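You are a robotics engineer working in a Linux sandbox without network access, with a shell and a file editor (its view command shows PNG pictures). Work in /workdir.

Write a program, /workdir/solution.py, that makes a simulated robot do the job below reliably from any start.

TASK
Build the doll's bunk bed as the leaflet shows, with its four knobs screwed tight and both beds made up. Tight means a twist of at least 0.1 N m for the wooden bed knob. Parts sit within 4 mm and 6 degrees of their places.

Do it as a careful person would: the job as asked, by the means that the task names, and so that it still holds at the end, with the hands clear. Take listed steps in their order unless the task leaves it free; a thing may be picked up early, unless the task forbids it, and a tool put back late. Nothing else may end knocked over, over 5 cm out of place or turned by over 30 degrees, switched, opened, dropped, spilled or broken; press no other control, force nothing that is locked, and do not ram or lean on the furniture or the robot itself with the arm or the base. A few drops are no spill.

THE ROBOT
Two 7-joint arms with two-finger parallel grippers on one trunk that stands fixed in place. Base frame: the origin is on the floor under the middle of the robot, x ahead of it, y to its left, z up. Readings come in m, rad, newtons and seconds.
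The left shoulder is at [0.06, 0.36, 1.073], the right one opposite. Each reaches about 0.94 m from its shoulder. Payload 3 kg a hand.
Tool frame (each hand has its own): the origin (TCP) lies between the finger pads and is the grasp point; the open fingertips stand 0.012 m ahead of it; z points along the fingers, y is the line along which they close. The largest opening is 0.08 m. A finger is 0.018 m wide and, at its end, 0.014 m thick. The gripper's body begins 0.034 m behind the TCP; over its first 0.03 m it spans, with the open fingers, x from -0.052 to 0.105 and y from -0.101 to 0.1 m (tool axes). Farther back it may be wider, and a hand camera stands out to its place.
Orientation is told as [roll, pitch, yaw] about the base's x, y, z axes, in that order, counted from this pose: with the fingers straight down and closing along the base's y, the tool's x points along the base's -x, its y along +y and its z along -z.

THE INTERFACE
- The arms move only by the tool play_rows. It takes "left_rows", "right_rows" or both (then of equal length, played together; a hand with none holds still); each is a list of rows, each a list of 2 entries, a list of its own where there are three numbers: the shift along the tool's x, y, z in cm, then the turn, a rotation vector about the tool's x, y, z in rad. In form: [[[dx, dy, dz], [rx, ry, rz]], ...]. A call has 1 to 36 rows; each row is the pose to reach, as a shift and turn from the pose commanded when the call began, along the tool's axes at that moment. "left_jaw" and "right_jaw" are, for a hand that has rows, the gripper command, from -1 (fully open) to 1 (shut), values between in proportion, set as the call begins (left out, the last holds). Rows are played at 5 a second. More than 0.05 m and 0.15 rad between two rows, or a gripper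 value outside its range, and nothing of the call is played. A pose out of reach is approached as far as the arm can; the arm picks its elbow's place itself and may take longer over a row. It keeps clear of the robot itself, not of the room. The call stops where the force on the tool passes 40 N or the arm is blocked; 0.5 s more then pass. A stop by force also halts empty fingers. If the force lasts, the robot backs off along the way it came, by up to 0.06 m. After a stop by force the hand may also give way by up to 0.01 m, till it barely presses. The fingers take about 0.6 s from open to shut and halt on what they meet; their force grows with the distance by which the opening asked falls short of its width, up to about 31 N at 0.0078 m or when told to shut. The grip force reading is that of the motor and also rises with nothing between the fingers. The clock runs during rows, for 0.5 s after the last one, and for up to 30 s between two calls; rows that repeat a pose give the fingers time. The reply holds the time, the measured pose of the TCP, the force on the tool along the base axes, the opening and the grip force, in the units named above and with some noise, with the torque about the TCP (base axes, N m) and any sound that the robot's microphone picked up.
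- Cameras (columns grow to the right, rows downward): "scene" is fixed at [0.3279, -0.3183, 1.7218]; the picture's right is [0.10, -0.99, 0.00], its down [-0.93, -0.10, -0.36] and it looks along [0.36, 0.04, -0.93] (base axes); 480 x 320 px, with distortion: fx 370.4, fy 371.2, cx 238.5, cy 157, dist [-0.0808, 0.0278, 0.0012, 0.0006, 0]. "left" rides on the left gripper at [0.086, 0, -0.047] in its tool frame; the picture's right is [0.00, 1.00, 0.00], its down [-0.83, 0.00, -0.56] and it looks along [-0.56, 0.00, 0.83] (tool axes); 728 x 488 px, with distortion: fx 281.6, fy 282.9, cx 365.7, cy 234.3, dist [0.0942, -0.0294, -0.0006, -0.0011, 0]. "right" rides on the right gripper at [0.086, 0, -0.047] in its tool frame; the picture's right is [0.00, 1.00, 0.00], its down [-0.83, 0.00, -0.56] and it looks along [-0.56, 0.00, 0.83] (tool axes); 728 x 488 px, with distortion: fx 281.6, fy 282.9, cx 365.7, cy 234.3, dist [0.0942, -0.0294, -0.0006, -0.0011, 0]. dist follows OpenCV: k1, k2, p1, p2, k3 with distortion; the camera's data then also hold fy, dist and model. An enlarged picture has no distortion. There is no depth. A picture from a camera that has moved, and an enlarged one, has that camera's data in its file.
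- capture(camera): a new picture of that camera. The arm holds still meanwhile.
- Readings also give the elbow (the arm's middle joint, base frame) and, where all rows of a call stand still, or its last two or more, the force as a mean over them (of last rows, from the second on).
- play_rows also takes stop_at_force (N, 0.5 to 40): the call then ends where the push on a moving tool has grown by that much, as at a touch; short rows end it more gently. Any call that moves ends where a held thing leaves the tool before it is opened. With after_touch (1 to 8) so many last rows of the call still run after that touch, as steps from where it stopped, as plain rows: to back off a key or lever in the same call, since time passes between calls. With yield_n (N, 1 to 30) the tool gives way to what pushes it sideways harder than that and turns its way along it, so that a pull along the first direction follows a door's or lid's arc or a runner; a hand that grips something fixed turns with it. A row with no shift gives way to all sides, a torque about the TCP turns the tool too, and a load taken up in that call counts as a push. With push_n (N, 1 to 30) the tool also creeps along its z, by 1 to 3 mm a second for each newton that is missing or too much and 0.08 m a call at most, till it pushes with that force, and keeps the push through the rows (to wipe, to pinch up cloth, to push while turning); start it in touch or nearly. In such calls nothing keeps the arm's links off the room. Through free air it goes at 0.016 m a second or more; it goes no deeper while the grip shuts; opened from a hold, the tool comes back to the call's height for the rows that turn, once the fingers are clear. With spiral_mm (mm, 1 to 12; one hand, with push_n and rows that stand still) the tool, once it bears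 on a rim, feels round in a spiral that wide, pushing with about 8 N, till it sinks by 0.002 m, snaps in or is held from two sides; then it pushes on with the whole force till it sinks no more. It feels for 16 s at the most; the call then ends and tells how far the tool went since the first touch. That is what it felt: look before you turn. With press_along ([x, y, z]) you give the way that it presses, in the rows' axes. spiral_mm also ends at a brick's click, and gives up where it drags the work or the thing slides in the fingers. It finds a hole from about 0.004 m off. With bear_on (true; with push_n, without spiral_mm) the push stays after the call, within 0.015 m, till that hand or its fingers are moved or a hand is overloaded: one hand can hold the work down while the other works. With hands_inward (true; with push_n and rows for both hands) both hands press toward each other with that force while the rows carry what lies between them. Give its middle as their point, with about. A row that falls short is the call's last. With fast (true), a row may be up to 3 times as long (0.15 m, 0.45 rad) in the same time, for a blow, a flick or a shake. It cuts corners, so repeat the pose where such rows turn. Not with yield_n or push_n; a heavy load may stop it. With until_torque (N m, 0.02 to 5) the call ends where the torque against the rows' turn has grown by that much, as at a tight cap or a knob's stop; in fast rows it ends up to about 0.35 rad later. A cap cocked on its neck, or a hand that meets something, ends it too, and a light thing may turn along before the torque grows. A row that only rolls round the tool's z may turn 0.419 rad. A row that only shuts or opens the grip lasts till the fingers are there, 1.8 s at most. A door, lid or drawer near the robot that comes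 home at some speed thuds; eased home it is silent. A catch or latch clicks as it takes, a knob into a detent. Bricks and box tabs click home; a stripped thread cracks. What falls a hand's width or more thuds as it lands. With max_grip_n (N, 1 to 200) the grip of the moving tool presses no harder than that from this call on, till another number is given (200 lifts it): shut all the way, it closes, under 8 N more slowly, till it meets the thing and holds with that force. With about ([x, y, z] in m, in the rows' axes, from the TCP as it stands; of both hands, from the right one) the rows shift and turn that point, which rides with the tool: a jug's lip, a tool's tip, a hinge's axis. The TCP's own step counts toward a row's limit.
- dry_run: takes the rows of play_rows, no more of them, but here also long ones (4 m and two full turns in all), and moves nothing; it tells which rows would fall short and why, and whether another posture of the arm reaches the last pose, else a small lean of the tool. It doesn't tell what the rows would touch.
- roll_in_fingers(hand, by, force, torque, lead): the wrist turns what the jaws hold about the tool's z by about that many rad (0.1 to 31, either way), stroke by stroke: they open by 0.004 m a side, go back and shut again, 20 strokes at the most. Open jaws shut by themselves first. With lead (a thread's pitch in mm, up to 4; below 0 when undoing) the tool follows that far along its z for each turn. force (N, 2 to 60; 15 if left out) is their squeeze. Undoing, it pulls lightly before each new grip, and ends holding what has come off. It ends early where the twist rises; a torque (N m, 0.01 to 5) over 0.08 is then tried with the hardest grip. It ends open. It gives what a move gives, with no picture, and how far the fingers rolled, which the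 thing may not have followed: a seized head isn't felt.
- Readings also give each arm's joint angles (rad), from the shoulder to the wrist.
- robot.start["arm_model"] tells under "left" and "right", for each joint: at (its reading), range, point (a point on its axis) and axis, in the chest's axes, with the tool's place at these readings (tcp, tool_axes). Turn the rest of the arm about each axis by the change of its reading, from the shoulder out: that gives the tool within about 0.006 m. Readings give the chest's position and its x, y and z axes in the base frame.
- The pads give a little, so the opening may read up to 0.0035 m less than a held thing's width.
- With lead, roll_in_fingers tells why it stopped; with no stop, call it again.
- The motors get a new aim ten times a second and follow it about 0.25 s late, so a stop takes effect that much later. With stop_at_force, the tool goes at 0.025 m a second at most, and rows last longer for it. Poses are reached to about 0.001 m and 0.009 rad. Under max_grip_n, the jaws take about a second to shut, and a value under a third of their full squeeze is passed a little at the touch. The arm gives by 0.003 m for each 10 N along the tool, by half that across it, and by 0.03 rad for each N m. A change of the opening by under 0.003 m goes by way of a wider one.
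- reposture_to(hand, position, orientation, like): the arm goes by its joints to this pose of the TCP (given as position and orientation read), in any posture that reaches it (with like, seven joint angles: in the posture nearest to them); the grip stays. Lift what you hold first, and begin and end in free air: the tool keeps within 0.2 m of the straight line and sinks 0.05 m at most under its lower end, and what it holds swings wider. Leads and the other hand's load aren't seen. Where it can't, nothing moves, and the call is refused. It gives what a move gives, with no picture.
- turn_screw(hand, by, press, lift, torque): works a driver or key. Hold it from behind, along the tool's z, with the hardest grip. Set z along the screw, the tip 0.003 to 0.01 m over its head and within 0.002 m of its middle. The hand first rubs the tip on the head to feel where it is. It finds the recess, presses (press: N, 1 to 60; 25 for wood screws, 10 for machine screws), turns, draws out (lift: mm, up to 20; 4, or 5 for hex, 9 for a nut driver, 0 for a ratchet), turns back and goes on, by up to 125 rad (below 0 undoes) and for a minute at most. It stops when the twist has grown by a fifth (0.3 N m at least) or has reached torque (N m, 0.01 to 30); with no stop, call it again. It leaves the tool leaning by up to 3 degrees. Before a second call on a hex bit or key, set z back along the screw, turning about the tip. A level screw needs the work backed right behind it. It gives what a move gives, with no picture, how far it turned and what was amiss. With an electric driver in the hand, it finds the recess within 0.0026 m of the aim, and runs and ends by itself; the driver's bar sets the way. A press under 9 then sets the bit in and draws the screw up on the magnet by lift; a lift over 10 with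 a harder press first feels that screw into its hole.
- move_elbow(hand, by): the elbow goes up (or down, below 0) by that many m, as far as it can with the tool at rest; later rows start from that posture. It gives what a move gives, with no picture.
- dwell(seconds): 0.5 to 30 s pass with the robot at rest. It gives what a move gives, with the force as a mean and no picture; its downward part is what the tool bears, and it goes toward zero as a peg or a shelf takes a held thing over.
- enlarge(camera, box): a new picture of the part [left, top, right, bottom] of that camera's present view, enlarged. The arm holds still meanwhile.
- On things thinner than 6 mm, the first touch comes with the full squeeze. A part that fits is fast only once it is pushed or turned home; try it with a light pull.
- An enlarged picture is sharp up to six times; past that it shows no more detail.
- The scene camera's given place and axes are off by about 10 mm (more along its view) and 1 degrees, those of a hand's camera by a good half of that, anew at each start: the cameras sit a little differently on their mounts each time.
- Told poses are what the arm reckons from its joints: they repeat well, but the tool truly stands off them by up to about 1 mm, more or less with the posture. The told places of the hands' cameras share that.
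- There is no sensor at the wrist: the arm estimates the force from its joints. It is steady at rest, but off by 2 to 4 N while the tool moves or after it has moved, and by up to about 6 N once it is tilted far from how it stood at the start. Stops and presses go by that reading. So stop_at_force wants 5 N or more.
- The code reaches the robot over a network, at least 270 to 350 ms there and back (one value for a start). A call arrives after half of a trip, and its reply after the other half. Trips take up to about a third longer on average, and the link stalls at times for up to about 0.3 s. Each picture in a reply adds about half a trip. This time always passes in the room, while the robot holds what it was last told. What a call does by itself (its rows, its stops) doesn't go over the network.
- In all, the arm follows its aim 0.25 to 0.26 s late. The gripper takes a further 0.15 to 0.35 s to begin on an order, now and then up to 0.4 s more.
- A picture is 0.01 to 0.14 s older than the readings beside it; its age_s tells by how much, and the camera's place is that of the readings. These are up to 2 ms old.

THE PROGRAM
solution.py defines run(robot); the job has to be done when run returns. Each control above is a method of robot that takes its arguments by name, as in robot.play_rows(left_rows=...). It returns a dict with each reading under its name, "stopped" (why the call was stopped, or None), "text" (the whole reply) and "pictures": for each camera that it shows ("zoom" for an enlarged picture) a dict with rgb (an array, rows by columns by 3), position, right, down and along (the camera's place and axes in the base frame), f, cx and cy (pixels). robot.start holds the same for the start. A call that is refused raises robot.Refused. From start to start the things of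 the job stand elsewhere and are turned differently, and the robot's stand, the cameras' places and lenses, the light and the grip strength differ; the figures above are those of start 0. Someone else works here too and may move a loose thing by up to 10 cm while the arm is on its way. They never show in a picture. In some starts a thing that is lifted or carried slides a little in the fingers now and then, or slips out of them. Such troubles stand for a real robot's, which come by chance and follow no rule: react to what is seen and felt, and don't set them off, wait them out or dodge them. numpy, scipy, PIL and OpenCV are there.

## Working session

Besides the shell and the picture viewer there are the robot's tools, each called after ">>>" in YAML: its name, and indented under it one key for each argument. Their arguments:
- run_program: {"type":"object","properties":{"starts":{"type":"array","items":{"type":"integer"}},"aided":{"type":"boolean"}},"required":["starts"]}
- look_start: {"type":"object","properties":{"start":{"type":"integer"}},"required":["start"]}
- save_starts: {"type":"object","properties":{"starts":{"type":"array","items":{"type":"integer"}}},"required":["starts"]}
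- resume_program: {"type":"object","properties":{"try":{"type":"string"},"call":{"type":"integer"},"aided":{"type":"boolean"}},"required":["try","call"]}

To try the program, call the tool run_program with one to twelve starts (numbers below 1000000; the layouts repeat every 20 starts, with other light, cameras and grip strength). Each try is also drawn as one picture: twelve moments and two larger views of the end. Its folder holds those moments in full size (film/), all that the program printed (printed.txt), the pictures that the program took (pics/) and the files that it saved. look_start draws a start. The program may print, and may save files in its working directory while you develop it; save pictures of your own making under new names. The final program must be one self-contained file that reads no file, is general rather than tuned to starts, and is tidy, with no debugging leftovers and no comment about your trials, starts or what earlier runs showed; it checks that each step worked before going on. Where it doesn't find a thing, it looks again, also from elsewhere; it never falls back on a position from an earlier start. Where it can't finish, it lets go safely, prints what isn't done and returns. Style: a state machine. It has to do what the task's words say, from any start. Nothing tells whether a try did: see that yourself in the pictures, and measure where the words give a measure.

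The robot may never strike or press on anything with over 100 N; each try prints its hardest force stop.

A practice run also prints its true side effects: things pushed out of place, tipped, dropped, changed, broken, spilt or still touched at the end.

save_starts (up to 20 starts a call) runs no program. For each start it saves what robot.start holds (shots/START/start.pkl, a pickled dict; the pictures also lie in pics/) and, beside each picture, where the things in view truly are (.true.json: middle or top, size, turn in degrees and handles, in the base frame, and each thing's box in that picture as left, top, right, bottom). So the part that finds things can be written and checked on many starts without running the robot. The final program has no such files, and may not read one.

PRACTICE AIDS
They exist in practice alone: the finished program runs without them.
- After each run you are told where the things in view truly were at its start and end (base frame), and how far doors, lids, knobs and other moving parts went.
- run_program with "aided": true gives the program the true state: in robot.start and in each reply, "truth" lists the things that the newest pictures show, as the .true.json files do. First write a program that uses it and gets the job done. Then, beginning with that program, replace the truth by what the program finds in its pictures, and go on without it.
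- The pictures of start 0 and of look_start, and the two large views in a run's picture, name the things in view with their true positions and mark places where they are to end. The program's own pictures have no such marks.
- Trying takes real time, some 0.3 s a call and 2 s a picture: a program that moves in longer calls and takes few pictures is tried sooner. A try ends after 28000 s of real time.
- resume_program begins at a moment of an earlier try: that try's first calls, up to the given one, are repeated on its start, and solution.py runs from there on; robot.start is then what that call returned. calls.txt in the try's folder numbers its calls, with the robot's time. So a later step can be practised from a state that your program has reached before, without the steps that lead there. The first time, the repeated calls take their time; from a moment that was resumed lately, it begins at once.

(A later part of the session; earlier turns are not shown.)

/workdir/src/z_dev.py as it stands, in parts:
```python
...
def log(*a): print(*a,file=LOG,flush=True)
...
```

```bash
cd /workdir; cat > lg.sh <<'E'
#!/bin/bash
# lg.sh run from to  : compact log between call numbers
awk -v a=$2 -v b=$3 '/after call/{n=$5} /^   #/{n=substr($1,2)+0} n>=a && n<=b' runs/$1/log.txt | sed -e "s/ q7 [-0-9.]*//; s/'//g; s/  */ /g; s/ cpu.*//; s/after call //; s/right_//; s/fit follow_//" | cut -c1-${4:-200}
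E
chmod +x lg.sh; ./lg.sh 015_start3 30 206
```

```text
 #30 t=67.6 r 1 {jaw: -0.7} [-0.1 31.3 44.4] wr 75 w 67.6 F [1.3, 0.4, 2.0] Tz 0.02 
 #31 t=69.4 r 5 {} [-0.7 30.4 76. ] wr 75 w 67.6 F [0.2, 1.4, -0.5] Tz -0.08 
== check 31 step mattress/15
 bed lower frame v[32] sup 0.93 [-0.5 31.3 -1.5 0. 0. 0.1] moved [ 0. -0.4 -0.4 0. 0. 0. ]
 fit check mattress v[32] sup 0.91 [-0.4 31.6 19.5 0. 0. -0.1] moved [ 0.1 0.2 0. 0. 0. -0.2]
== choose 32 step blue pillow/14
== approach 32 step blue pillow/14
 #33 t=73.3 r 11 {jaw: -0.6} [351.7 -11.9 56.8] wr 98 w 63.8 F [-0.4, 0.8, 1.7] Tz -0.2 
 part blue pillow v[34] sup 0.91 [ 351.7 -13.3 -1. -0. -0. -179.8] moved [-0.4 0.2 0. 0. 0. 0.5]
== grasp 34 step blue pillow/14
 #35 t=74.8 r 1 {} [351.9 -13. 47.1] wr 98 w 63.8 F [1.5, 0.1, -1.0] Tz -0.19 
 #36 t=77.5 r 9 {stop_at_force: 8} [351.6 -13. 14.7] wr 99 w 63.8 F [1.1, 1.4, 1.7] Tz -0.29 
 #37 t=80.2 r 1 {max_grip_n: 6, jaw: 1.0} [351.4 -12.9 14.7] wr 99 w 44.1 F [1.5, 1.9, 3.8] Tz -0.3 
 #38 t=81.9 r 4 {} [351.2 -12.5 43.6] wr 99 w 44.1 F [2.0, 2.7, -0.1] Tz -0.23 
== carry 38 step blue pillow/14
 #39 t=85.7 r 15 {} [-58.8 30.3 63.3] wr 71 w 44.1 F [0.4, 1.4, -0.4] Tz -0.14 
== align 39 step blue pillow/14
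 bed lower frame v[40] sup 0.98 [-0.6 31.2 -1.9 0. 0. 0.2] moved [-0.1 -0.1 -0.9 0. 0. 0. ]
 held blue pillow v[40] sup 0.85 [ -58.9 30.4 47.6 0.2 0.2 -179.7] moved [ 0.4 -0.1 0.1 -0. -0. -0. ]
== seat 40 step blue pillow/14
 #41 t=88.1 r 3 {stop_at_force: 6} [-57.9 31.2 57.5] wr 71 w 44.1 F [1.0, 0.7, 1.7] Tz -0.08 stopped in row 3 (right hand): the force on the tool changed by as much as was asked; the commanded pose no
== release 41 step blue pillow/14
 #42 t=89.5 r 1 {jaw: -0.4} [-57.9 31.2 57.5] wr 71 w 55.9 F [1.2, 0.1, 1.8] Tz -0.07 
 #43 t=91.4 r 5 {} [-58.1 30.6 95.8] wr 71 w 55.9 F [0.8, -0.5, 1.0] Tz -0.12 
== check 43 step blue pillow/14
 bed lower frame v[44] sup 0.97 [-1.8 31.1 -1.6 0. 0. 0.1] moved [-1.2 -0.1 -0.5 0. 0. -0. ]
 fit check blue pillow v[44] sup 0.81 [ -58.1 31.8 41.4 -0. -0. -179.5] moved [-1.7 -0.8 0. 0. 0. 0.3]
== choose 44 step post/13
== approach 44 step post/13
 #45 t=97.3 r 20 {jaw: 0.15} [-161.8 116.7 135.3] wr -32 w 34.2 F [0.0, 1.6, 1.5] Tz -0.09 
 part post v[46] sup 0.93 [-161.6 115.7 1. 0. 0. -0.3] moved [-0.1 0.1 0. 0. 0. 0.7]
== grasp 46 step post/13
 #47 t=98.8 r 1 {} [-161.2 115.4 124.9] wr -31 w 34.2 F [-0.9, 2.3, 1.0] Tz -0.05 
 #48 t=101.6 r 10 {stop_at_force: 8} [-161.4 115.5 85.6] wr -31 w 34.2 F [0.6, 1.5, 2.2] Tz 0.07 
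 #49 t=103.2 r 1 {max_grip_n: 200, jaw: 1.0} [-161.4 115.5 85.8] wr -31 w 13.7 F [1.5, 1.7, 1.4] Tz 0.08 
 #50 t=104.8 r 4 {} [-161.3 115.6 116. ] wr -31 w 13.7 F [3.0, 0.0, 1.3] Tz -0.04 
== carry 50 step post/13
 #51 t=107.9 r 11 {} [ 87.5 70.1 135.1] wr -10 w 13.7 F [0.2, 1.2, 2.8] Tz -0.08 
== align 51 step post/13
 bed lower frame v[52] sup 0.74 [-1.1 30.7 -1.2 0. 0. 0.1] moved [ 0.7 -0.4 -0.2 0. 0. 0. ]
 held post v[52] sup 0.96 [87. 69.7 49.8 -0.2 0. 0.3] moved [-0.5 -0.5 -0.5 -0.2 0. -0. ]
 #53 t=109.5 r 1 {} [ 88.5 69.2 134.1] wr -10 w 13.7 F [0.8, 2.3, 1.7] Tz -0.07 
 #54 t=110.7 r 2 {stop_at_force: 8} [ 87.9 68.5 129.9] wr -10 w 13.7 F [1.9, 1.5, 1.0] Tz -0.05 
 bed lower frame v[55] sup 0.74 [-0.8 30.9 -1.3 0. 0. 0.1] moved [ 0.3 0.1 -0.3 0. 0. -0.1]
 held post v[55] sup 0.96 [87.8 69. 45.3 0.2 -0.2 -0.2] moved [ 0.1 0.3 0.7 -0.1 -0.1 0. ]
== seat 55 step post/13
 #56 t=114.0 r 8 {stop_at_force: 6} [ 87.8 69.2 108.7] wr -10 w 13.7 F [0.5, 2.0, 2.6] Tz 0.03 stopped in row 8 (right hand): the force on the tool changed by as much as was asked; the commanded pose 
== release 56 step post/13
 #57 t=115.4 r 1 {jaw: 0.35} [ 87.8 69.2 108.6] wr -10 w 25.8 F [1.0, 3.6, 0.6] Tz 0.04 
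 #58 t=117.4 r 6 {} [ 88.3 69.2 173.2] wr -10 w 25.8 F [-1.0, 1.7, 2.1] Tz -0.15 
== check 58 step post/13
 bed lower frame v[59] sup 0.71 [-0.6 30.9 -0.9 0. 0. 0.3] moved [0.2 0.1 0.2 0. 0. 0.3]
 fit check post v[59] sup 0.96 [88.1 69.4 23.9 0.1 0.1 -0.2] moved [-0. -0.1 -0.3 0.1 0.1 -0.5]
== choose 59 step post/12
== approach 59 step post/12
 #60 t=121.0 r 10 {jaw: 0.15} [-222.9 115.7 131.3] wr -34 w 33.8 F [-0.1, 1.8, 1.8] Tz -0.09 
 part post v[61] sup 0.96 [-221.5 115.8 1. 0. 0. 0.2] moved [ 0.5 -0. 0. 0. 0. -2.1]
== grasp 61 step post/12
 #62 t=122.6 r 1 {} [-221. 115.3 121. ] wr -36 w 33.8 F [-0.4, 0.7, 2.0] Tz -0.11 
 #63 t=125.2 r 9 {stop_at_force: 8} [-221.2 116.4 85.8] wr -36 w 33.8 F [-0.6, -0.1, 1.8] Tz 0.0 
 #64 t=126.4 r 1 {max_grip_n: 200, jaw: 1.0} [-221.3 116.1 85.7] wr -36 w 13.7 F [0.4, 0.2, 1.8] Tz 0.01 
 #65 t=128.0 r 4 {} [-221.4 116.2 115.8] wr -36 w 13.7 F [0.3, 2.0, -0.5] Tz -0.08 
== carry 65 step post/12
 #66 t=130.4 r 8 {} [-89.5 68.6 136.2] wr -23 w 13.7 F [0.5, 0.8, 1.1] Tz -0.06 
== align 66 step post/12
 bed lower frame v[67] sup 0.76 [-0.8 30.9 -1.2 0. 0. 0.2] moved [-0.2 -0. -0.2 0. 0. -0.1]
 held post v[67] sup 0.96 [-89.5 67.8 51.9 -0.4 -0.2 0.2] moved [-0.2 -0.2 0.4 -0.2 -0. -0. ]
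 #68 t=132.1 r 1 {} [-89.8 68.7 136.1] wr -23 w 13.7 F [0.9, 2.3, 1.4] Tz -0.05 
 #69 t=133.3 r 2 {stop_at_force: 8} [-89.9 68.9 128.8] wr -23 w 13.7 F [1.4, 2.3, 3.0] Tz -0.04 
 bed lower frame v[70] sup 0.71 [-0.7 31.1 -1.3 0. 0. 0.3] moved [ 0.1 0.1 -0.2 0. 0. 0.1]
 held post v[70] sup 0.96 [-89.8 68.6 44.3 0.1 -0.1 0.2] moved [ 0.2 -0.5 -0.1 -0.2 -0. 0. ]
== seat 70 step post/12
 #71 t=136.5 r 8 {stop_at_force: 6} [-90.1 68.7 108.3] wr -23 w 13.7 F [0.9, -0.3, 1.8] Tz -0.17 stopped in row 8 (right hand): the force on the tool changed by as much as was asked; the commanded pos
== release 71 step post/12
 #72 t=138.2 r 1 {jaw: 0.35} [-90.1 68.7 108.3] wr -23 w 25.8 F [0.8, 0.1, 1.2] Tz -0.16 
 #73 t=140.2 r 6 {} [-90.4 69. 174. ] wr -23 w 25.8 F [-0.2, 1.1, 0.0] Tz -0.04 
== check 73 step post/12
 bed lower frame v[74] sup 0.76 [-1. 31.1 -1.2 0. 0. 0.2] moved [-0.3 -0. -0.2 0. 0. -0.1]
 fit check post v[74] sup 0.97 [-90.1 68.7 23.8 0. 0.1 -0. ] moved [-0. -0.1 0. 0. 0.1 -0.2]
== choose 74 step post/11
== approach 74 step post/11
 #75 t=143.3 r 7 {jaw: 0.15} [-282.1 115. 130.1] wr -42 w 33.8 F [-1.4, 3.1, 2.4] Tz -0.13 
 part post v[76] sup 0.97 [-281.4 115.4 1. 0. 0. -0.6] moved [ 0.4 -0.2 0. 0. 0. 0.4]
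== grasp 76 step post/11
 #77 t=144.8 r 1 {} [-281.1 115.2 119.3] wr -42 w 33.8 F [0.2, 1.3, 2.4] Tz -0.11 
 #78 t=147.4 r 9 {stop_at_force: 8} [-281.1 115. 86.3] wr -42 w 33.8 F [-1.2, 1.1, 1.8] Tz -0.03 
 #79 t=148.8 r 1 {max_grip_n: 200, jaw: 1.0} [-281.1 115. 86.5] wr -42 w 13.7 F [-0.5, 2.2, 2.1] Tz -0.02 
 #80 t=150.5 r 4 {} [-281.2 115.3 116.5] wr -42 w 13.7 F [1.8, 0.4, -0.9] Tz 0.03 
== carry 80 step post/11
 #81 t=155.1 r 19 {} [ 88. -6.3 136.3] wr -7 w 13.7 F [1.5, 0.5, 0.9] Tz 0.05 
== align 81 step post/11
 bed lower frame v[82] sup 0.95 [-1. 30.7 -1.1 0. 0. 0.2] moved [-0. -0.3 -0. 0. 0. 0. ]
 held post v[82] sup 0.95 [87.7 -6.4 50.7 -0.3 -0.1 -0.3] moved [-0.6 -0.2 -0.1 -0.2 0.1 -0. ]
 #83 t=156.7 r 1 {} [ 88. -7.6 135.9] wr -6 w 13.7 F [0.4, 2.6, 0.5] Tz 0.0 
 #84 t=157.9 r 2 {stop_at_force: 8} [ 89.2 -7. 131. ] wr -6 w 13.7 F [0.4, 1.1, 0.2] Tz -0.01 
 bed lower frame v[85] sup 0.96 [-1.1 31.1 -1. 0. 0. 0.2] moved [-0. 0.4 0. 0. 0. 0. ]
 held post v[85] sup 0.90 [88.8 -7. 45.4 -0.3 0. 0.1] moved [-0. -0. 0.1 -0.1 0.1 -0. ]
== seat 85 step post/11
 #86 t=161.1 r 8 {stop_at_force: 6} [ 88.9 -7. 109.5] wr -6 w 13.7 F [-0.5, 0.6, 1.9] Tz -0.02 stopped in row 8 (right hand): the force on the tool changed by as much as was asked; the commanded pose 
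== release 86 step post/11
 #87 t=162.8 r 1 {jaw: 0.35} [ 88.5 -7.5 109.5] wr -6 w 25.5 F [0.7, 2.2, 0.0] Tz 0.03 
 #88 t=164.8 r 6 {} [ 88.5 -7.5 174. ] wr -6 w 25.5 F [0.7, 1.9, -0.8] Tz -0.06 
== check 88 step post/11
 bed lower frame v[89] sup 0.98 [-0.5 30.6 -1.1 0. 0. 0.2] moved [ 0.5 -0.4 -0.1 0. 0. -0. ]
 fit check post v[89] sup 0.84 [88.8 -7.1 24. -0.1 0.1 0.3] moved [ 0.2 0. 0.2 -0.1 0.1 0.1]
== choose 89 step post/10
== approach 89 step post/10
 #90 t=169.3 r 14 {jaw: 0.15} [-342. 115.4 155.6] wr -37 w 33.4 F [1.4, 1.0, 1.2] Tz 0.01 
 part post v[91] sup 0.94 [-341.3 115.4 1. 0. 0. 0.7] moved [ 0.5 0. 0. 0. 0. -9. ]
== choose 91 step post/10
== approach 91 step post/10
 #92 t=171.6 r 4 {jaw: 0.15} [-342. 115.2 130.2] wr -46 w 33.4 F [1.2, 2.4, 1.4] Tz -0.15 
 part post v[93] sup 0.96 [-341.5 115.5 1. 0. 0. -0.3] moved [-0.2 0.1 0. 0. 0. -1. ]
== grasp 93 step post/10
 #94 t=173.2 r 1 {} [-341.1 115.8 119.9] wr -48 w 33.4 F [0.9, 1.0, 1.2] Tz -0.08 
 #95 t=175.8 r 9 {stop_at_force: 8} [-341.4 115.3 85.3] wr -48 w 33.4 F [0.8, 1.8, 1.5] Tz -0.03 
 #96 t=177.4 r 1 {max_grip_n: 200, jaw: 1.0} [-341.2 115.2 86.1] wr -48 w 13.7 F [-0.1, 0.9, 1.6] Tz -0.05 
 #97 t=179.0 r 4 {} [-341.3 115.2 116.4] wr -48 w 13.7 F [-0.9, 1.4, -0.8] Tz -0.08 
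== carry 97 step post/10
 #98 t=182.2 r 12 {} [-88.4 -6.8 134.8] wr -20 w 13.7 F [1.7, 0.6, 0.9] Tz -0.01 
== align 98 step post/10
 bed lower frame v[99] sup 0.96 [-0.6 30.9 -1.2 0. 0. 0.2] moved [-0.1 0.3 -0.1 0. 0. -0. ]
 held post v[99] sup 0.94 [-89.1 -6.6 49.7 -0.1 0.1 0.3] moved [-0.7 -0.2 0.1 -0.2 0.1 -0.1]
 #100 t=183.8 r 1 {} [-89.4 -7.5 134.6] wr -20 w 13.7 F [1.5, 0.3, 0.5] Tz -0.01 
 #101 t=185.0 r 2 {stop_at_force: 8} [-88.8 -7.6 129.6] wr -20 w 13.7 F [1.2, 2.8, 2.0] Tz 0.02 
 bed lower frame v[102] sup 0.98 [-0.3 30.8 -1.1 0. 0. 0.1] moved [ 0.2 -0. -0. 0. 0. -0.1]
 held post v[102] sup 0.96 [-89.2 -7.5 44.9 -0.3 0.1 0.3] moved [ 0.3 0. 0.4 -0.1 0. -0. ]
== seat 102 step post/10
 #103 t=187.4 r 8 {stop_at_force: 6} [-89.4 -7.6 122.5] wr -21 w 13.7 F [1.6, 1.5, -0.7] Tz 0.0 stopped in row 5 (right hand): the force on the tool changed by as much as was asked; the commanded pose
 #104 t=205.7 r 3 {push_n: 9, spiral_mm: 3} [-87.2 -9.8 106.5] wr -21 w 13.7 F [1.4, 4.8, 8.2] Tz -0.01 [the right tool went since the first touch: [-0.0001, -0.0032, -0.0024]]
== release 104 step post/10
 #105 t=207.8 r 1 {jaw: 0.35} [-87.2 -10.1 106.5] wr -21 w 25.8 F [0.1, 2.1, 0.9] Tz -0.04 
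 #106 t=209.8 r 6 {} [-87. -11.1 171. ] wr -21 w 25.8 F [-0.1, 1.5, 0.8] Tz -0.13 
== check 106 step post/10
 bed lower frame v[107] sup 0.73 [ 1.8 27.9 -1. 0. 0. -0.4] moved [ 2.1 -3. 0. 0. 0. -0.5]
 fit check post v[107] sup 0.93 [-87.5 -9.6 24. 0.1 0.1 -0.6] moved [-0. -0.1 -0. 0.1 0.1 -0.3]
== choose 107 step upper frame/9
== approach 107 step upper frame/9
 #108 t=214.8 r 17 {jaw: 0.35} [235.8 63.6 56.8] wr 89 w 25.8 F [1.3, 1.3, 4.0] Tz -0.12 
 part upper frame v[109] sup 0.96 [259.3 96.9 -1. 0. 0. 0.2] moved [ 0.2 -0.1 0. 0. 0. 0.1]
== grasp 109 step upper frame/9
 #110 t=216.5 r 1 {} [235. 61.8 45.8] wr 89 w 25.8 F [0.7, 0.3, 1.9] Tz -0.09 
 #111 t=218.9 r 8 {stop_at_force: 8} [235.5 62.1 17.8] wr 89 w 25.5 F [0.1, 1.8, 2.1] Tz -0.03 
 #112 t=220.3 r 1 {max_grip_n: 200, jaw: 1.0} [235.7 62.4 17.9] wr 89 w 9.5 F [0.5, 1.9, 4.4] Tz 0.07 
 #113 t=221.9 r 4 {} [235.5 61.8 45.3] wr 89 w 9.5 F [1.4, -0.1, -0.7] Tz -0.07 
== carry 113 step upper frame/9
 #114 t=225.6 r 14 {} [-23.1 -7.1 164. ] wr 75 w 9.5 F [0.5, -0.1, -0.3] Tz -0.02 
== align 114 step upper frame/9
 bed lower frame v[115] sup 0.67 [ 1.9 28.1 -1. 0. 0. -0.1] moved [0.1 0.2 0. 0. 0. 0.2]
 held upper frame v[115] sup 0.83 [ 1.3 28.1 144.9 -0.2 0.1 -0.4] moved [ 0.4 0.3 -0.2 -0.2 0.3 -0.1]
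== seat 115 step upper frame/9
 #116 t=229.7 r 11 {stop_at_force: 6} [-21.8 -7.7 133.2] wr 75 w 9.5 F [0.4, 1.1, 0.5] Tz -0.18 stopped in row 11 (right hand): the force on the tool changed by as much as was asked; the commanded pos
== release 116 step upper frame/9
 #117 t=230.9 r 1 {jaw: 0.4} [-21.9 -7.8 133.2] wr 75 w 24.3 F [0.3, 1.6, -0.2] Tz -0.17 
 #118 t=232.7 r 5 {} [-22.1 -7.7 166.7] wr 75 w 24.3 F [0.0, 1.0, -0.2] Tz -0.05 
== check 118 step upper frame/9
 bed lower frame v[119] sup 0.86 [ 2.1 28.4 -1. 0. 0. -0.4] moved [ 0.2 0.4 0. 0. 0. -0.2]
 fit check upper frame v[119] sup 0.83 [ 2.2 27.9 113.7 -0.6 0.5 0. ] moved [ 0.1 -0.5 -0.3 -0.6 0.5 0.4]
== choose 119 step knob/8
== approach 119 step knob/8
 #120 t=236.7 r 9 {jaw: 0.0} [-222.2 46.7 121.7] wr 68 w 39.5 F [0.1, 1.7, 0.6] Tz -0.18 
 part knob v[121] sup 0.93 [-221.2 46. -1. 0. 0. 13. ] moved [ 1.3 -0. 0. 0. 0. -0.2]
== grasp 121 step knob/8
 #122 t=238.2 r 1 {} [-221.8 45.3 112.4] wr 67 w 39.5 F [0.7, 0.0, 1.3] Tz -0.05 
 #123 t=244.1 r 25 {stop_at_force: 8} [-220.8 46.3 12.7] wr 68 w 39.5 F [1.1, 2.9, 1.4] Tz -0.01 
 #124 t=245.5 r 1 {max_grip_n: 200, jaw: 1.0} [-220.7 46. 12.5] wr 68 w 20.9 F [2.6, 1.8, 2.5] Tz -0.07 
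 #125 t=247.1 r 4 {} [-220.3 46.2 42.9] wr 68 w 20.9 F [1.2, 1.9, -0.1] Tz -0.15 
== carry 125 step knob/8
 #126 t=251.1 r 16 {} [-87.4 -8.6 158.8] wr 149 w 20.9 F [0.2, 1.1, 2.6] Tz 0.05 
== align 126 step knob/8
 bed upper frame v[127] sup 0.82 [ 2.1 27.8 114.4 0. 0. -0.2] moved [-0. -0.6 0.5 0. 0. 0.2]
 held knob v[127] sup 0.86 [-87.8 -9.4 146. 0.2 -0.2 79.7] moved [-0.5 0.2 0.8 0. 0.1 -0. ]
== seat 127 step knob/8
 #128 t=253.9 r 5 {stop_at_force: 6} [-86.3 -9.3 149.1] wr 149 w 20.9 F [-0.9, 1.7, 1.5] Tz -0.07 stopped in row 5 (right hand): the force on the tool changed by as much as was asked; the commanded po
== run_down 128 step knob/8
 #129 t=257.3 r 13 {} [-87. -9.5 147.8] wr -149 w 20.9 F [0.5, 4.3, 2.8] Tz -0.04 
 #130 t=261.5 r 16 {jaw: 0.2} [-86.2 -9.4 146.9] wr 150 w 31.9 F [1.1, 3.0, 0.3] Tz -0.06 
 #131 t=265.9 r 16 {jaw: 1.0} [-86.5 -9.5 145.8] wr -150 w 21.7 F [1.1, 1.4, 1.0] Tz -0.1 
 #132 t=270.3 r 16 {jaw: 0.2} [-86.8 -9.6 146.6] wr 150 w 32.7 F [-0.1, 1.2, 1.9] Tz -0.1 
 #133 t=274.7 r 16 {jaw: 1.0} [-86.3 -9.3 145.6] wr -150 w 20.5 F [0.1, 0.5, 1.6] Tz 0.01 
 #134 t=279.1 r 16 {jaw: 0.2} [-86.8 -9.6 145.4] wr 150 w 32.3 F [0.2, 1.4, 1.7] Tz -0.02 
 #135 t=283.5 r 16 {jaw: 1.0} [-86.4 -8.9 144.4] wr -150 w 21.3 F [0.4, 0.6, -0.3] Tz -0.11 
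 #136 t=287.9 r 16 {jaw: 0.2} [-86.5 -8.9 144.7] wr 151 w 32.3 F [0.9, 2.9, 1.5] Tz 0.02 
 #137 t=292.3 r 16 {jaw: 1.0} [-86.3 -9.8 143.5] wr -150 w 21.3 F [2.4, 1.4, 2.0] Tz -0.03 
== release 137 step knob/8
 #138 t=293.9 r 1 {jaw: 0.2} [-86.3 -9.8 143.5] wr -150 w 32.3 F [1.4, 0.1, 2.5] Tz -0.07 
 #139 t=295.8 r 5 {} [-86.6 -9.5 189.9] wr -150 w 32.3 F [1.5, 1.5, 0.2] Tz -0.16 
== check 139 step knob/8
 bed upper frame v[140] sup 0.92 [ 2.3 27.7 114.5 0. 0. -0.3] moved [ 0.2 -0.2 0.6 0. 0. -0.2]
 fit check knob v[140] sup 0.92 [-87. -9.3 132.7 -0.1 0.1 79.7] moved [ 0.5 0.1 -0.6 -0. 0.1 0.1]
== choose 140 step knob/7
== approach 140 step knob/7
 #141 t=301.9 r 20 {jaw: 0.0} [-217.1 27.6 182.2] wr -8 w 40.3 F [0.7, 1.6, 2.5] Tz -0.02 
 #142 t=305.7 r 15 {jaw: 0.0} [-281.7 45.7 58. ] wr 63 w 40.3 F [1.0, 3.2, 2.2] Tz -0.06 
 part knob v[143] sup 0.91 [-281.5 45.8 -1. 0. 0. 14.4] moved [ 0.8 -0.3 0. 0. 0. 0. ]
== grasp 143 step knob/7
 #144 t=307.2 r 1 {} [-282. 45.8 48.8] wr 63 w 40.3 F [0.3, -0.1, 2.8] Tz -0.09 
 #145 t=309.8 r 9 {stop_at_force: 8} [-281.3 45.1 12.8] wr 63 w 40.3 F [0.1, 2.9, 1.3] Tz -0.07 
 #146 t=311.2 r 1 {max_grip_n: 200, jaw: 1.0} [-281.2 45. 12.9] wr 63 w 20.9 F [-0.3, 1.1, 1.7] Tz -0.02 
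 #147 t=312.9 r 4 {} [-281.4 45.3 42.8] wr 63 w 20.9 F [1.2, 1.3, 0.7] Tz -0.14 
== carry 147 step knob/7
 #148 t=316.9 r 16 {} [-86.2 66.4 160.2] wr 146 w 20.9 F [1.5, 1.8, 1.1] Tz -0.05 
== align 148 step knob/7
 bed upper frame v[149] sup 0.91 [ 3.1 27.2 114.2 0. 0. -0.4] moved [ 0.8 -0.4 0.3 0. 0. -0.1]
 held knob v[149] sup 0.64 [-86.2 66.4 146.2 -0.1 -0.1 79.4] moved [ 0.1 0.1 -0. -0. 0. -0. ]
== seat 149 step knob/7
 #150 t=319.7 r 5 {stop_at_force: 6} [-85.8 66.3 150. ] wr 147 w 20.9 F [-0.1, 0.5, 2.2] Tz -0.06 stopped in row 5 (right hand): the force on the tool changed by as much as was asked; the commanded po
== run_down 150 step knob/7
 #151 t=323.1 r 13 {} [-85.3 65.6 148.8] wr -150 w 20.9 F [0.3, -0.1, 4.8] Tz 0.0 
 #152 t=327.5 r 16 {jaw: 0.2} [-85.4 66. 148. ] wr 151 w 31.9 F [1.9, 0.7, 0.5] Tz -0.06 
 #153 t=331.9 r 16 {jaw: 1.0} [-85.8 65.9 147. ] wr -150 w 21.7 F [1.5, 3.1, 1.9] Tz -0.09 
 #154 t=336.3 r 16 {jaw: 0.2} [-85.9 65.4 146.9] wr 151 w 32.7 F [0.7, 1.5, 0.3] Tz -0.1 
 #155 t=340.9 r 16 {jaw: 1.0} [-85.9 66.3 146.2] wr -150 w 20.5 F [0.5, 0.9, 2.6] Tz 0.09 
 #156 t=345.3 r 16 {jaw: 0.2} [-86.1 66.1 147. ] wr 150 w 32.3 F [1.3, 0.7, 0.5] Tz -0.09 
 #157 t=349.8 r 16 {jaw: 1.0} [-85.8 66.5 145.8] wr -150 w 21.3 F [1.2, -0.9, 0.7] Tz 0.05 
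 #158 t=354.0 r 16 {jaw: 0.2} [-86.1 66.1 145.6] wr 150 w 32.3 F [0.8, 2.1, 1.3] Tz -0.04 
 #159 t=358.4 r 16 {jaw: 1.0} [-86. 66.3 144.5] wr -150 w 21.3 F [0.8, 0.7, 2.0] Tz -0.05 
== release 159 step knob/7
 #160 t=359.8 r 1 {jaw: 0.2} [-86. 66.3 144.5] wr -150 w 32.3 F [0.3, 0.0, 1.4] Tz -0.04 
 #161 t=361.6 r 5 {} [-86.3 66.3 189.2] wr -150 w 32.3 F [2.4, -0.3, 0.7] Tz -0.01 
== check 161 step knob/7
 bed upper frame v[162] sup 0.90 [ 1.6 26.9 114.1 0. 0. -1.1] moved [-1.5 -0.4 0.2 0. 0. -0.7]
 fit check knob v[162] sup 0.92 [-86.7 67. 132.3 -0. -0. 78.9] moved [ 0.4 0.1 -0.7 -0. 0. 0. ]
== choose 162 step knob/6
== approach 162 step knob/6
 #163 t=367.9 r 20 {jaw: 0.0} [-269.1 51.7 182.5] wr -12 w 40.3 F [1.4, -0.4, 0.8] Tz -0.14 
 #164 t=371.3 r 13 {jaw: 0.0} [-342. 46. 57.2] wr 42 w 40.3 F [1.2, 2.4, 2.6] Tz -0.1 
 part knob v[165] sup 0.93 [-341.5 45.9 -1. 0. 0. -0.2] moved [ 1. 0.3 0. 0. 0. -0.2]
== grasp 165 step knob/6
 #166 t=372.8 r 1 {} [-341. 45.5 47.4] wr 42 w 40.3 F [0.7, 1.9, 1.5] Tz -0.08 
 #167 t=375.4 r 9 {stop_at_force: 8} [-341.5 45.6 13.7] wr 42 w 40.3 F [1.3, 2.1, 2.1] Tz -0.07 
 #168 t=377.0 r 1 {max_grip_n: 200, jaw: 1.0} [-341.5 45.7 13.8] wr 42 w 21.3 F [0.8, 1.8, 1.5] Tz -0.08 
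 #169 t=378.6 r 4 {} [-341.5 45.9 43.6] wr 42 w 21.3 F [-0.7, -0.7, 1.3] Tz -0.11 
== carry 169 step knob/6
 #170 t=383.2 r 18 {} [ 89. -12.9 161.2] wr 143 w 21.3 F [0.7, 1.7, 1.4] Tz -0.05 
== align 170 step knob/6
 bed upper frame v[171] sup 0.90 [ 1.4 27.5 113.8 0. 0. -1.4] moved [-0.3 0.7 -0.1 0. 0. -0.2]
 held knob v[171] sup 0.73 [ 88.9 -12.9 146.5 -0.2 -0.3 58.5] moved [-0.1 0.1 0.2 0. -0. 0. ]
== seat 171 step knob/6
 #172 t=386.1 r 5 {stop_at_force: 6} [ 89.3 -12.4 150.2] wr 143 w 21.3 F [2.3, 2.0, 2.3] Tz -0.04 stopped in row 5 (right hand): the force on the tool changed by as much as was asked; the commanded po
== run_down 172 step knob/6
 #173 t=389.6 r 13 {} [ 89.9 -12.7 149.1] wr -150 w 21.3 F [3.0, 0.3, 4.5] Tz 0.06 
 #174 t=394.0 r 16 {jaw: 0.2} [ 89.4 -11.6 148.4] wr 151 w 32.3 F [1.2, 0.8, 3.6] Tz -0.07 
 #175 t=398.6 r 16 {jaw: 1.0} [ 89.2 -12.5 147.6] wr -150 w 20.5 F [1.4, 2.1, 0.4] Tz -0.1 
 #176 t=403.1 r 16 {jaw: 0.2} [ 89.7 -12.9 147.4] wr 151 w 31.5 F [2.0, 1.0, 3.4] Tz 0.02 
 #177 t=407.6 r 16 {jaw: 1.0} [ 89.9 -12.9 146.7] wr -150 w 20.9 F [2.5, 1.0, 2.1] Tz -0.05 
 #178 t=411.9 r 16 {jaw: 0.2} [ 90.3 -13.1 146.7] wr 150 w 31.9 F [-0.2, 0.9, 1.0] Tz 0.09 
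 #179 t=416.4 r 16 {jaw: 1.0} [ 89.8 -12.7 145.6] wr -150 w 21.3 F [-0.6, 0.0, 0.4] Tz -0.14 
 #180 t=420.6 r 16 {jaw: 0.2} [ 89.2 -11.6 146.3] wr 151 w 32.3 F [-0.1, -0.5, 0.6] Tz -0.05 
 #181 t=425.0 r 16 {jaw: 1.0} [ 89.9 -12.2 144.6] wr -150 w 20.5 F [-0.9, 2.5, 2.2] Tz 0.0 
== release 181 step knob/6
 #182 t=426.4 r 1 {jaw: 0.2} [ 89.4 -12.5 144.6] wr -150 w 32.3 F [-0.1, 1.2, 1.9] Tz -0.01 
 #183 t=428.2 r 5 {} [ 89.3 -12.4 189.4] wr -150 w 32.3 F [-0.1, 1.2, -0.1] Tz -0.12 
== check 183 step knob/6
 bed upper frame v[184] sup 0.78 [ 1.7 28.6 113.4 0. 0. -1.8] moved [ 0.3 1. -0.5 0. 0. -0.4]
 fit check knob v[184] sup 0.82 [ 89.3 -12.3 132.4 -0. -0. 58.2] moved [-0.2 0.1 0.1 -0. -0. -0. ]
== choose 184 step knob/5
== approach 184 step knob/6
 #185 t=435.6 r 14 {jaw: 0.0} [-161.7 45.7 61.9] wr -107 w 40.3 F [-0.9, 0.0, 1.7] Tz -0.07 
 part knob v[186] sup 0.95 [-161.5 45.2 -1. 0. 0. 12.8] moved [ 0.6 -0.4 0. 0. 0. -0.1]
== grasp 186 step knob/6
 #187 t=437.1 r 1 {} [-161.6 45.4 51.4] wr -107 w 40.3 F [1.3, 1.3, 2.2] Tz -0.05 
 #188 t=439.9 r 10 {stop_at_force: 8} [-160.8 45.5 13.7] wr -107 w 40.3 F [0.4, 0.2, 1.3] Tz 0.12 
 #189 t=441.4 r 1 {max_grip_n: 200, jaw: 1.0} [-160.9 45.6 13.7] wr -107 w 20.9 F [1.0, 1.3, 1.7] Tz 0.04 
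 #190 t=443.0 r 4 {} [-160.7 45.6 43.3] wr -106 w 20.9 F [1.3, 1.8, -1.0] Tz -0.11 
== carry 190 step knob/6
 #191 t=447.4 r 18 {} [222.4 46.6 131.1] wr -51 w 20.9 F [1.6, 0.2, 1.4] Tz -0.14 
== align 191 step knob/6
 held knob v[192] sup 0.93 [222. 46.5 117.1 0.2 0.2 39.9] moved [ 0.3 0.1 0.8 0. -0. -0. ]
 #193 t=448.9 r 1 {} [221.4 46.2 131.1] wr -51 w 20.9 F [1.9, 0.9, 0.4] Tz -0.17 
 #194 t=455.6 r 29 {stop_at_force: 8} [222.4 45.6 19.2] wr -51 w 20.9 F [2.4, 0.3, 0.4] Tz -0.06 
 held knob v[195] sup 0.82 [221.8 45.5 5.2 -0.1 -0.1 39.9] moved [-0.1 0.2 -0. 0. -0.1 -0. ]
== seat 195 step knob/6
 #196 t=457.7 r 4 {stop_at_force: 6} [224.2 47.8 16.2] wr -51 w 20.9 F [1.3, 1.7, 0.7] Tz -0.07 [the right forearm leant on something, up to 18 N]
TROUBLE the knob does not go in
== recover 196 step knob/6
 #197 t=459.9 r 7 {} [223. 46.2 135.1] wr -51 w 20.9 F [1.4, 1.9, 0.1] Tz -0.07 [the right forearm leant on something, up to 18 N]
TROUBLE the right hand did not arrive: it fell short
== recover 197 step knob/6
 #198 t=461.4 r 3 {} [223. 46.3 141. ] wr -51 w 20.9 F [0.9, 3.6, 0.1] Tz -0.16 
== carry 198 step knob/6
 #199 t=462.8 r 3 {} [222.5 45.6 131.7] wr -51 w 20.9 F [0.7, 0.8, 0.4] Tz -0.07 
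== align 199 step knob/6
 held knob v[200] sup 0.94 [222. 45.7 118.3 0.2 0.1 40.3] moved [ 0.2 0. 0.6 0. -0. 0. ]
 #201 t=464.3 r 1 {} [222.4 45.9 132.1] wr -51 w 20.9 F [1.4, 0.3, 0.1] Tz -0.08 
 #202 t=470.9 r 29 {stop_at_force: 8} [221.4 45.9 18.6] wr -51 w 20.9 F [1.5, 1.7, 1.0] Tz -0.17 
 held knob v[203] sup 0.82 [220.7 45.9 4.8 -0.1 -0.1 40.1] moved [-0.2 0.1 -0.4 0. -0. -0. ]
== seat 203 step knob/6
 #204 t=473.3 r 4 {stop_at_force: 6} [224.1 47.7 15.7] wr -51 w 20.9 F [2.1, -0.2, 0.3] Tz -0.2 [the right forearm leant on something, up to 18 N]
== release 204 step knob/6
 #205 t=474.7 r 1 {jaw: 0.2} [223.9 47.6 15.7] wr -51 w 31.9 F [1.7, -0.3, -0.5] Tz -0.19 [the right forearm leant on something, up to 19 N]
 #206 t=476.9 r 7 {} [223.5 46. 135.5] wr -51 w 31.9 F [2.0, 1.0, 0.3] Tz -0.18 [the right forearm leant on something, up to 18 N]
TROUBLE the right hand did not arrive: it fell short
== recover 206 step knob/6
```

View /workdir/runs/015_start3/film.png

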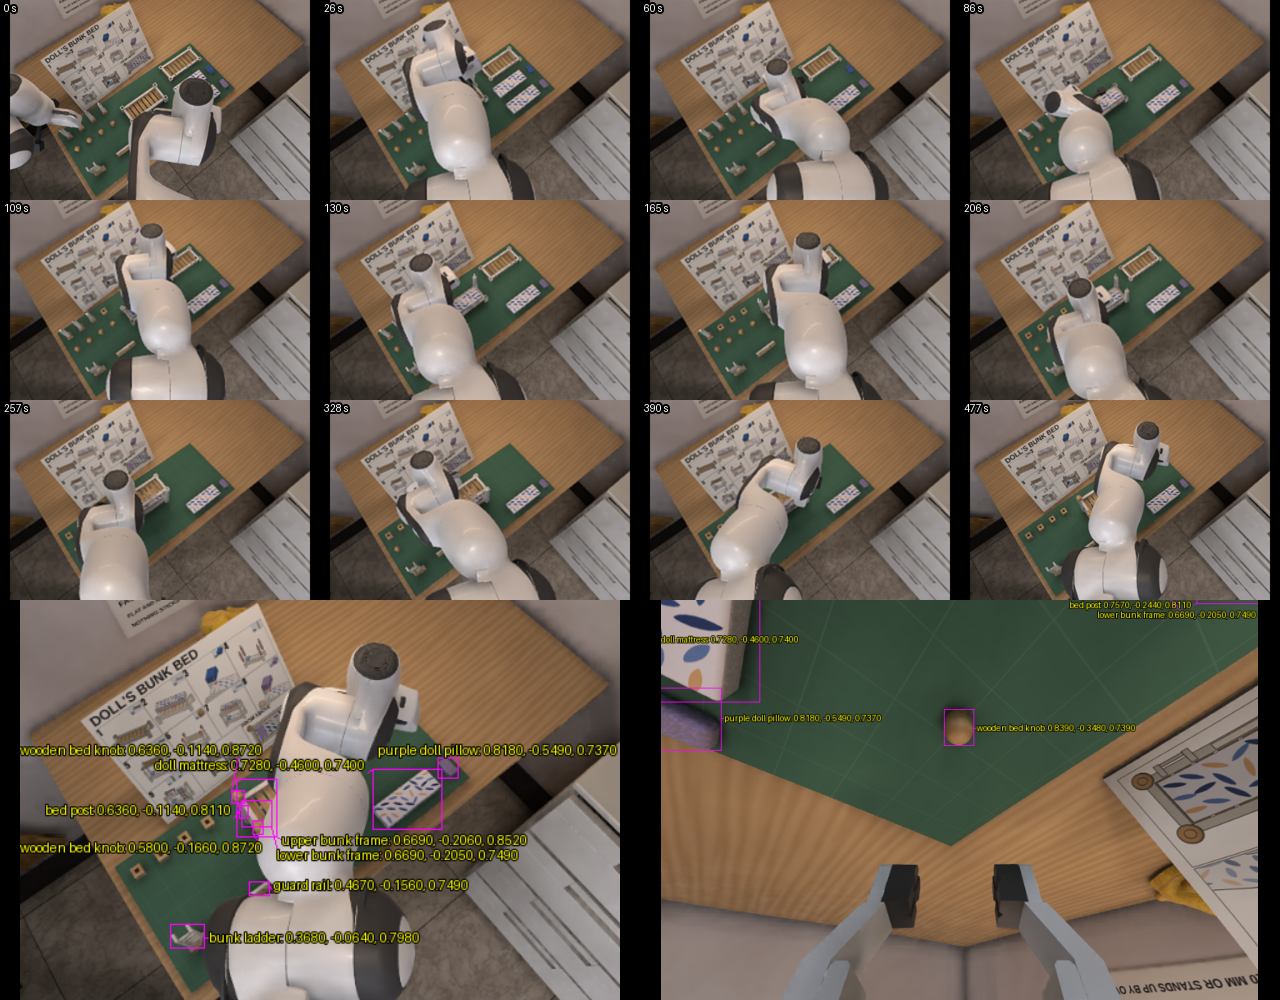

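```bash
cd /workdir; for r in 4 5; do n=$(grep -n "step upper frame" runs/015_start$r/log.txt | head -1 | sed 's/.*after call \([0-9]*\).*/\1/'); ./lg.sh 015_start$r $n $((n+18)) | grep -v " part [^u]"; grep -c leant runs/015_start$r/log.txt; grep spiral runs/015_start$r/log.txt | cut -c1-200; done
```

```text
== choose 104 step upper frame/9
== approach 104 step upper frame/9
 #105 t=195.8 r 16 {jaw: 0.35} [237.4 60.3 54.4] wr 89 w 26.1 F [-0.4, -0.8, -3.1] Tz 0.01 
 part upper frame v[106] sup 0.94 [261.4 95.2 -0.3 0. 0. 0.1] moved [-0. 0.3 0. 0. 0. 0.1]
== grasp 106 step upper frame/9
 #107 t=197.9 r 1 {} [237.1 59.3 44.4] wr 89 w 26.1 F [-1.6, 0.4, -1.3] Tz 0.01 
 #108 t=200.1 r 7 {stop_at_force: 8} [237.9 60.6 18.1] wr 90 w 26.1 F [0.0, 0.5, 1.1] Tz 0.0 
 #109 t=201.5 r 1 {max_grip_n: 200, jaw: 1.0} [238.1 60.7 18.4] wr 89 w 9.3 F [0.6, 0.8, 2.1] Tz -0.09 
 #110 t=203.1 r 4 {} [237.2 60.8 47. ] wr 89 w 9.3 F [-0.2, 0.6, -3.4] Tz -0.25 
== carry 110 step upper frame/9
 #111 t=206.7 r 14 {} [-23.3 -5.8 165. ] wr 75 w 9.3 F [-0.4, 0.0, -1.4] Tz 0.0 
== align 111 step upper frame/9
 bed lower frame v[112] sup 0.50 [ 0.9 29.5 -0.3 0. 0. -0.4] moved [ 0. 0. 0. 0. 0. -0.]
== survey 112 step upper frame/9
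 #113 t=211.7 r 18 {} [-228.9 -10.1 300.6] wr -35 w 9.3 F [-0.8, 0.2, -1.7] Tz -0.02 
 #115 t=214.6 r 8 {} [ 1.6 -12.8 302.1] wr -13 w 9.3 F [-0.6, 0.2, -1.1] Tz 0.0 
 #117 t=217.3 r 7 {} [190.1 -12.4 300.5] wr 0 w 9.3 F [-0.9, 0.3, -1.9] Tz 0.01 
 bed lower frame v[114, 116, 118] sup 0.48 [ 0.9 29.5 -0.3 0. 0. -0.5] moved [-0. 0. -0. 0. 0. -0.1]
 match composite 0.28 0.56 [ 0.8 29.5 -0.3 0. 0. -0.5]
 match mattress 0.28 0.55 [374.8 113.5 -0.3 0. 0. 103. ]
 match purple pillow 0.21 0.73 [74.7 13.9 -0.3 0. 0. 0.2]
 match knob 0.59 0.71 [-160. 44.6 -0.3 0. 0. 12.4]
 match knob 0.24 0.31 [175.7 107.7 -0.3 0. 0. 13.4]
== carry 118 step upper frame/9
 #119 t=225.8 r 16 {} [-23.3 -4. 167.4] wr 74 w 9.3 F [-0.2, -0.5, -1.1] Tz -0.03 
== align 119 step upper frame/9
 bed lower frame v[120] sup 0.50 [ 0.8 29.5 -0.3 0. 0. -0.5] moved [ 0. 0. 0. 0. 0. -0.]
== survey 120 step upper frame/9
 #121 t=230.7 r 18 {} [-228.7 -12.9 300.8] wr -35 w 9.3 F [-1.0, -1.2, -1.8] Tz -0.06 
0
== choose 100 step upper frame/9
== approach 100 step upper frame/9
 #101 t=199.2 r 17 {jaw: 0.35} [237.2 61.4 57.2] wr 89 w 25.6 F [0.8, 2.0, -0.8] Tz -0.12 
 part upper frame v[102] sup 0.94 [260.5 95.8 -0.7 0. 0. 0.2] moved [-0.5 0.1 0. 0. 0. 0.2]
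== grasp 102 step upper frame/9
 #103 t=201.2 r 1 {} [236.8 60.7 47.7] wr 89 w 25.6 F [0.8, 1.3, -1.1] Tz 0.03 
 #104 t=203.7 r 8 {stop_at_force: 8} [236.5 61.3 17.4] wr 89 w 25.6 F [0.3, 0.7, 1.8] Tz 0.06 
 #105 t=205.2 r 1 {max_grip_n: 200, jaw: 1.0} [236.4 60.9 17.5] wr 89 w 9.2 F [-0.8, 0.9, 2.6] Tz -0.03 
 #106 t=206.8 r 4 {} [236.5 60.5 45.4] wr 89 w 9.2 F [0.8, 0.5, -2.4] Tz -0.06 
== carry 106 step upper frame/9
 #107 t=210.5 r 14 {} [-24.8 -3.9 164.1] wr 75 w 9.2 F [0.8, 0.8, -2.9] Tz 0.07 
== align 107 step upper frame/9
 bed lower frame v[108] sup 0.50 [-0.2 30.7 -0.7 0. 0. -0.1] moved [ 0. 0. 0. 0. 0. -0.]
== survey 108 step upper frame/9
 #109 t=215.6 r 18 {} [-230.1 -10.7 299.9] wr -35 w 9.2 F [0.2, 1.1, -0.7] Tz 0.05 
 #111 t=218.7 r 8 {} [ 0.7 -11.5 302.5] wr -13 w 9.2 F [2.6, 0.4, -1.6] Tz -0.06 
 #113 t=221.5 r 7 {} [190.1 -11.7 300.6] wr 0 w 9.2 F [1.4, 0.9, -2.2] Tz 0.05 
 bed lower frame v[110, 112, 114] sup 0.48 [-1. 30.9 -0.7 0. 0. -0. ] moved [-0.9 0.2 -0. 0. 0. 0.1]
 match composite 0.28 0.57 [-1. 30.8 -0.7 0. 0. -0.1]
 match mattress 0.19 0.37 [348.4 108.8 -0.7 0. 0. 143.9]
 match purple pillow 0.21 0.72 [ 74.8 66.8 -0.7 0. 0. 102.5]
 match knob 0.58 0.74 [-160.3 45. -0.7 0. 0. -0. ]
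 match knob 0.19 0.24 [ 45.9 133.5 -0.7 0. 0. 0.1]
== carry 114 step upper frame/9
 #115 t=230.3 r 16 {} [-25.8 -3.2 165.6] wr 75 w 9.2 F [2.2, 0.8, -1.0] Tz 0.06 
== align 115 step upper frame/9
 bed lower frame v[116] sup 0.50 [-1. 30.8 -0.7 0. 0. -0.1] moved [-0. 0. 0. 0. 0. 0.]
== survey 116 step upper frame/9
 #117 t=235.4 r 18 {} [-229.2 -11.2 301. ] wr -35 w 9.2 F [2.5, 3.0, -2.0] Tz 0.05 
0
```

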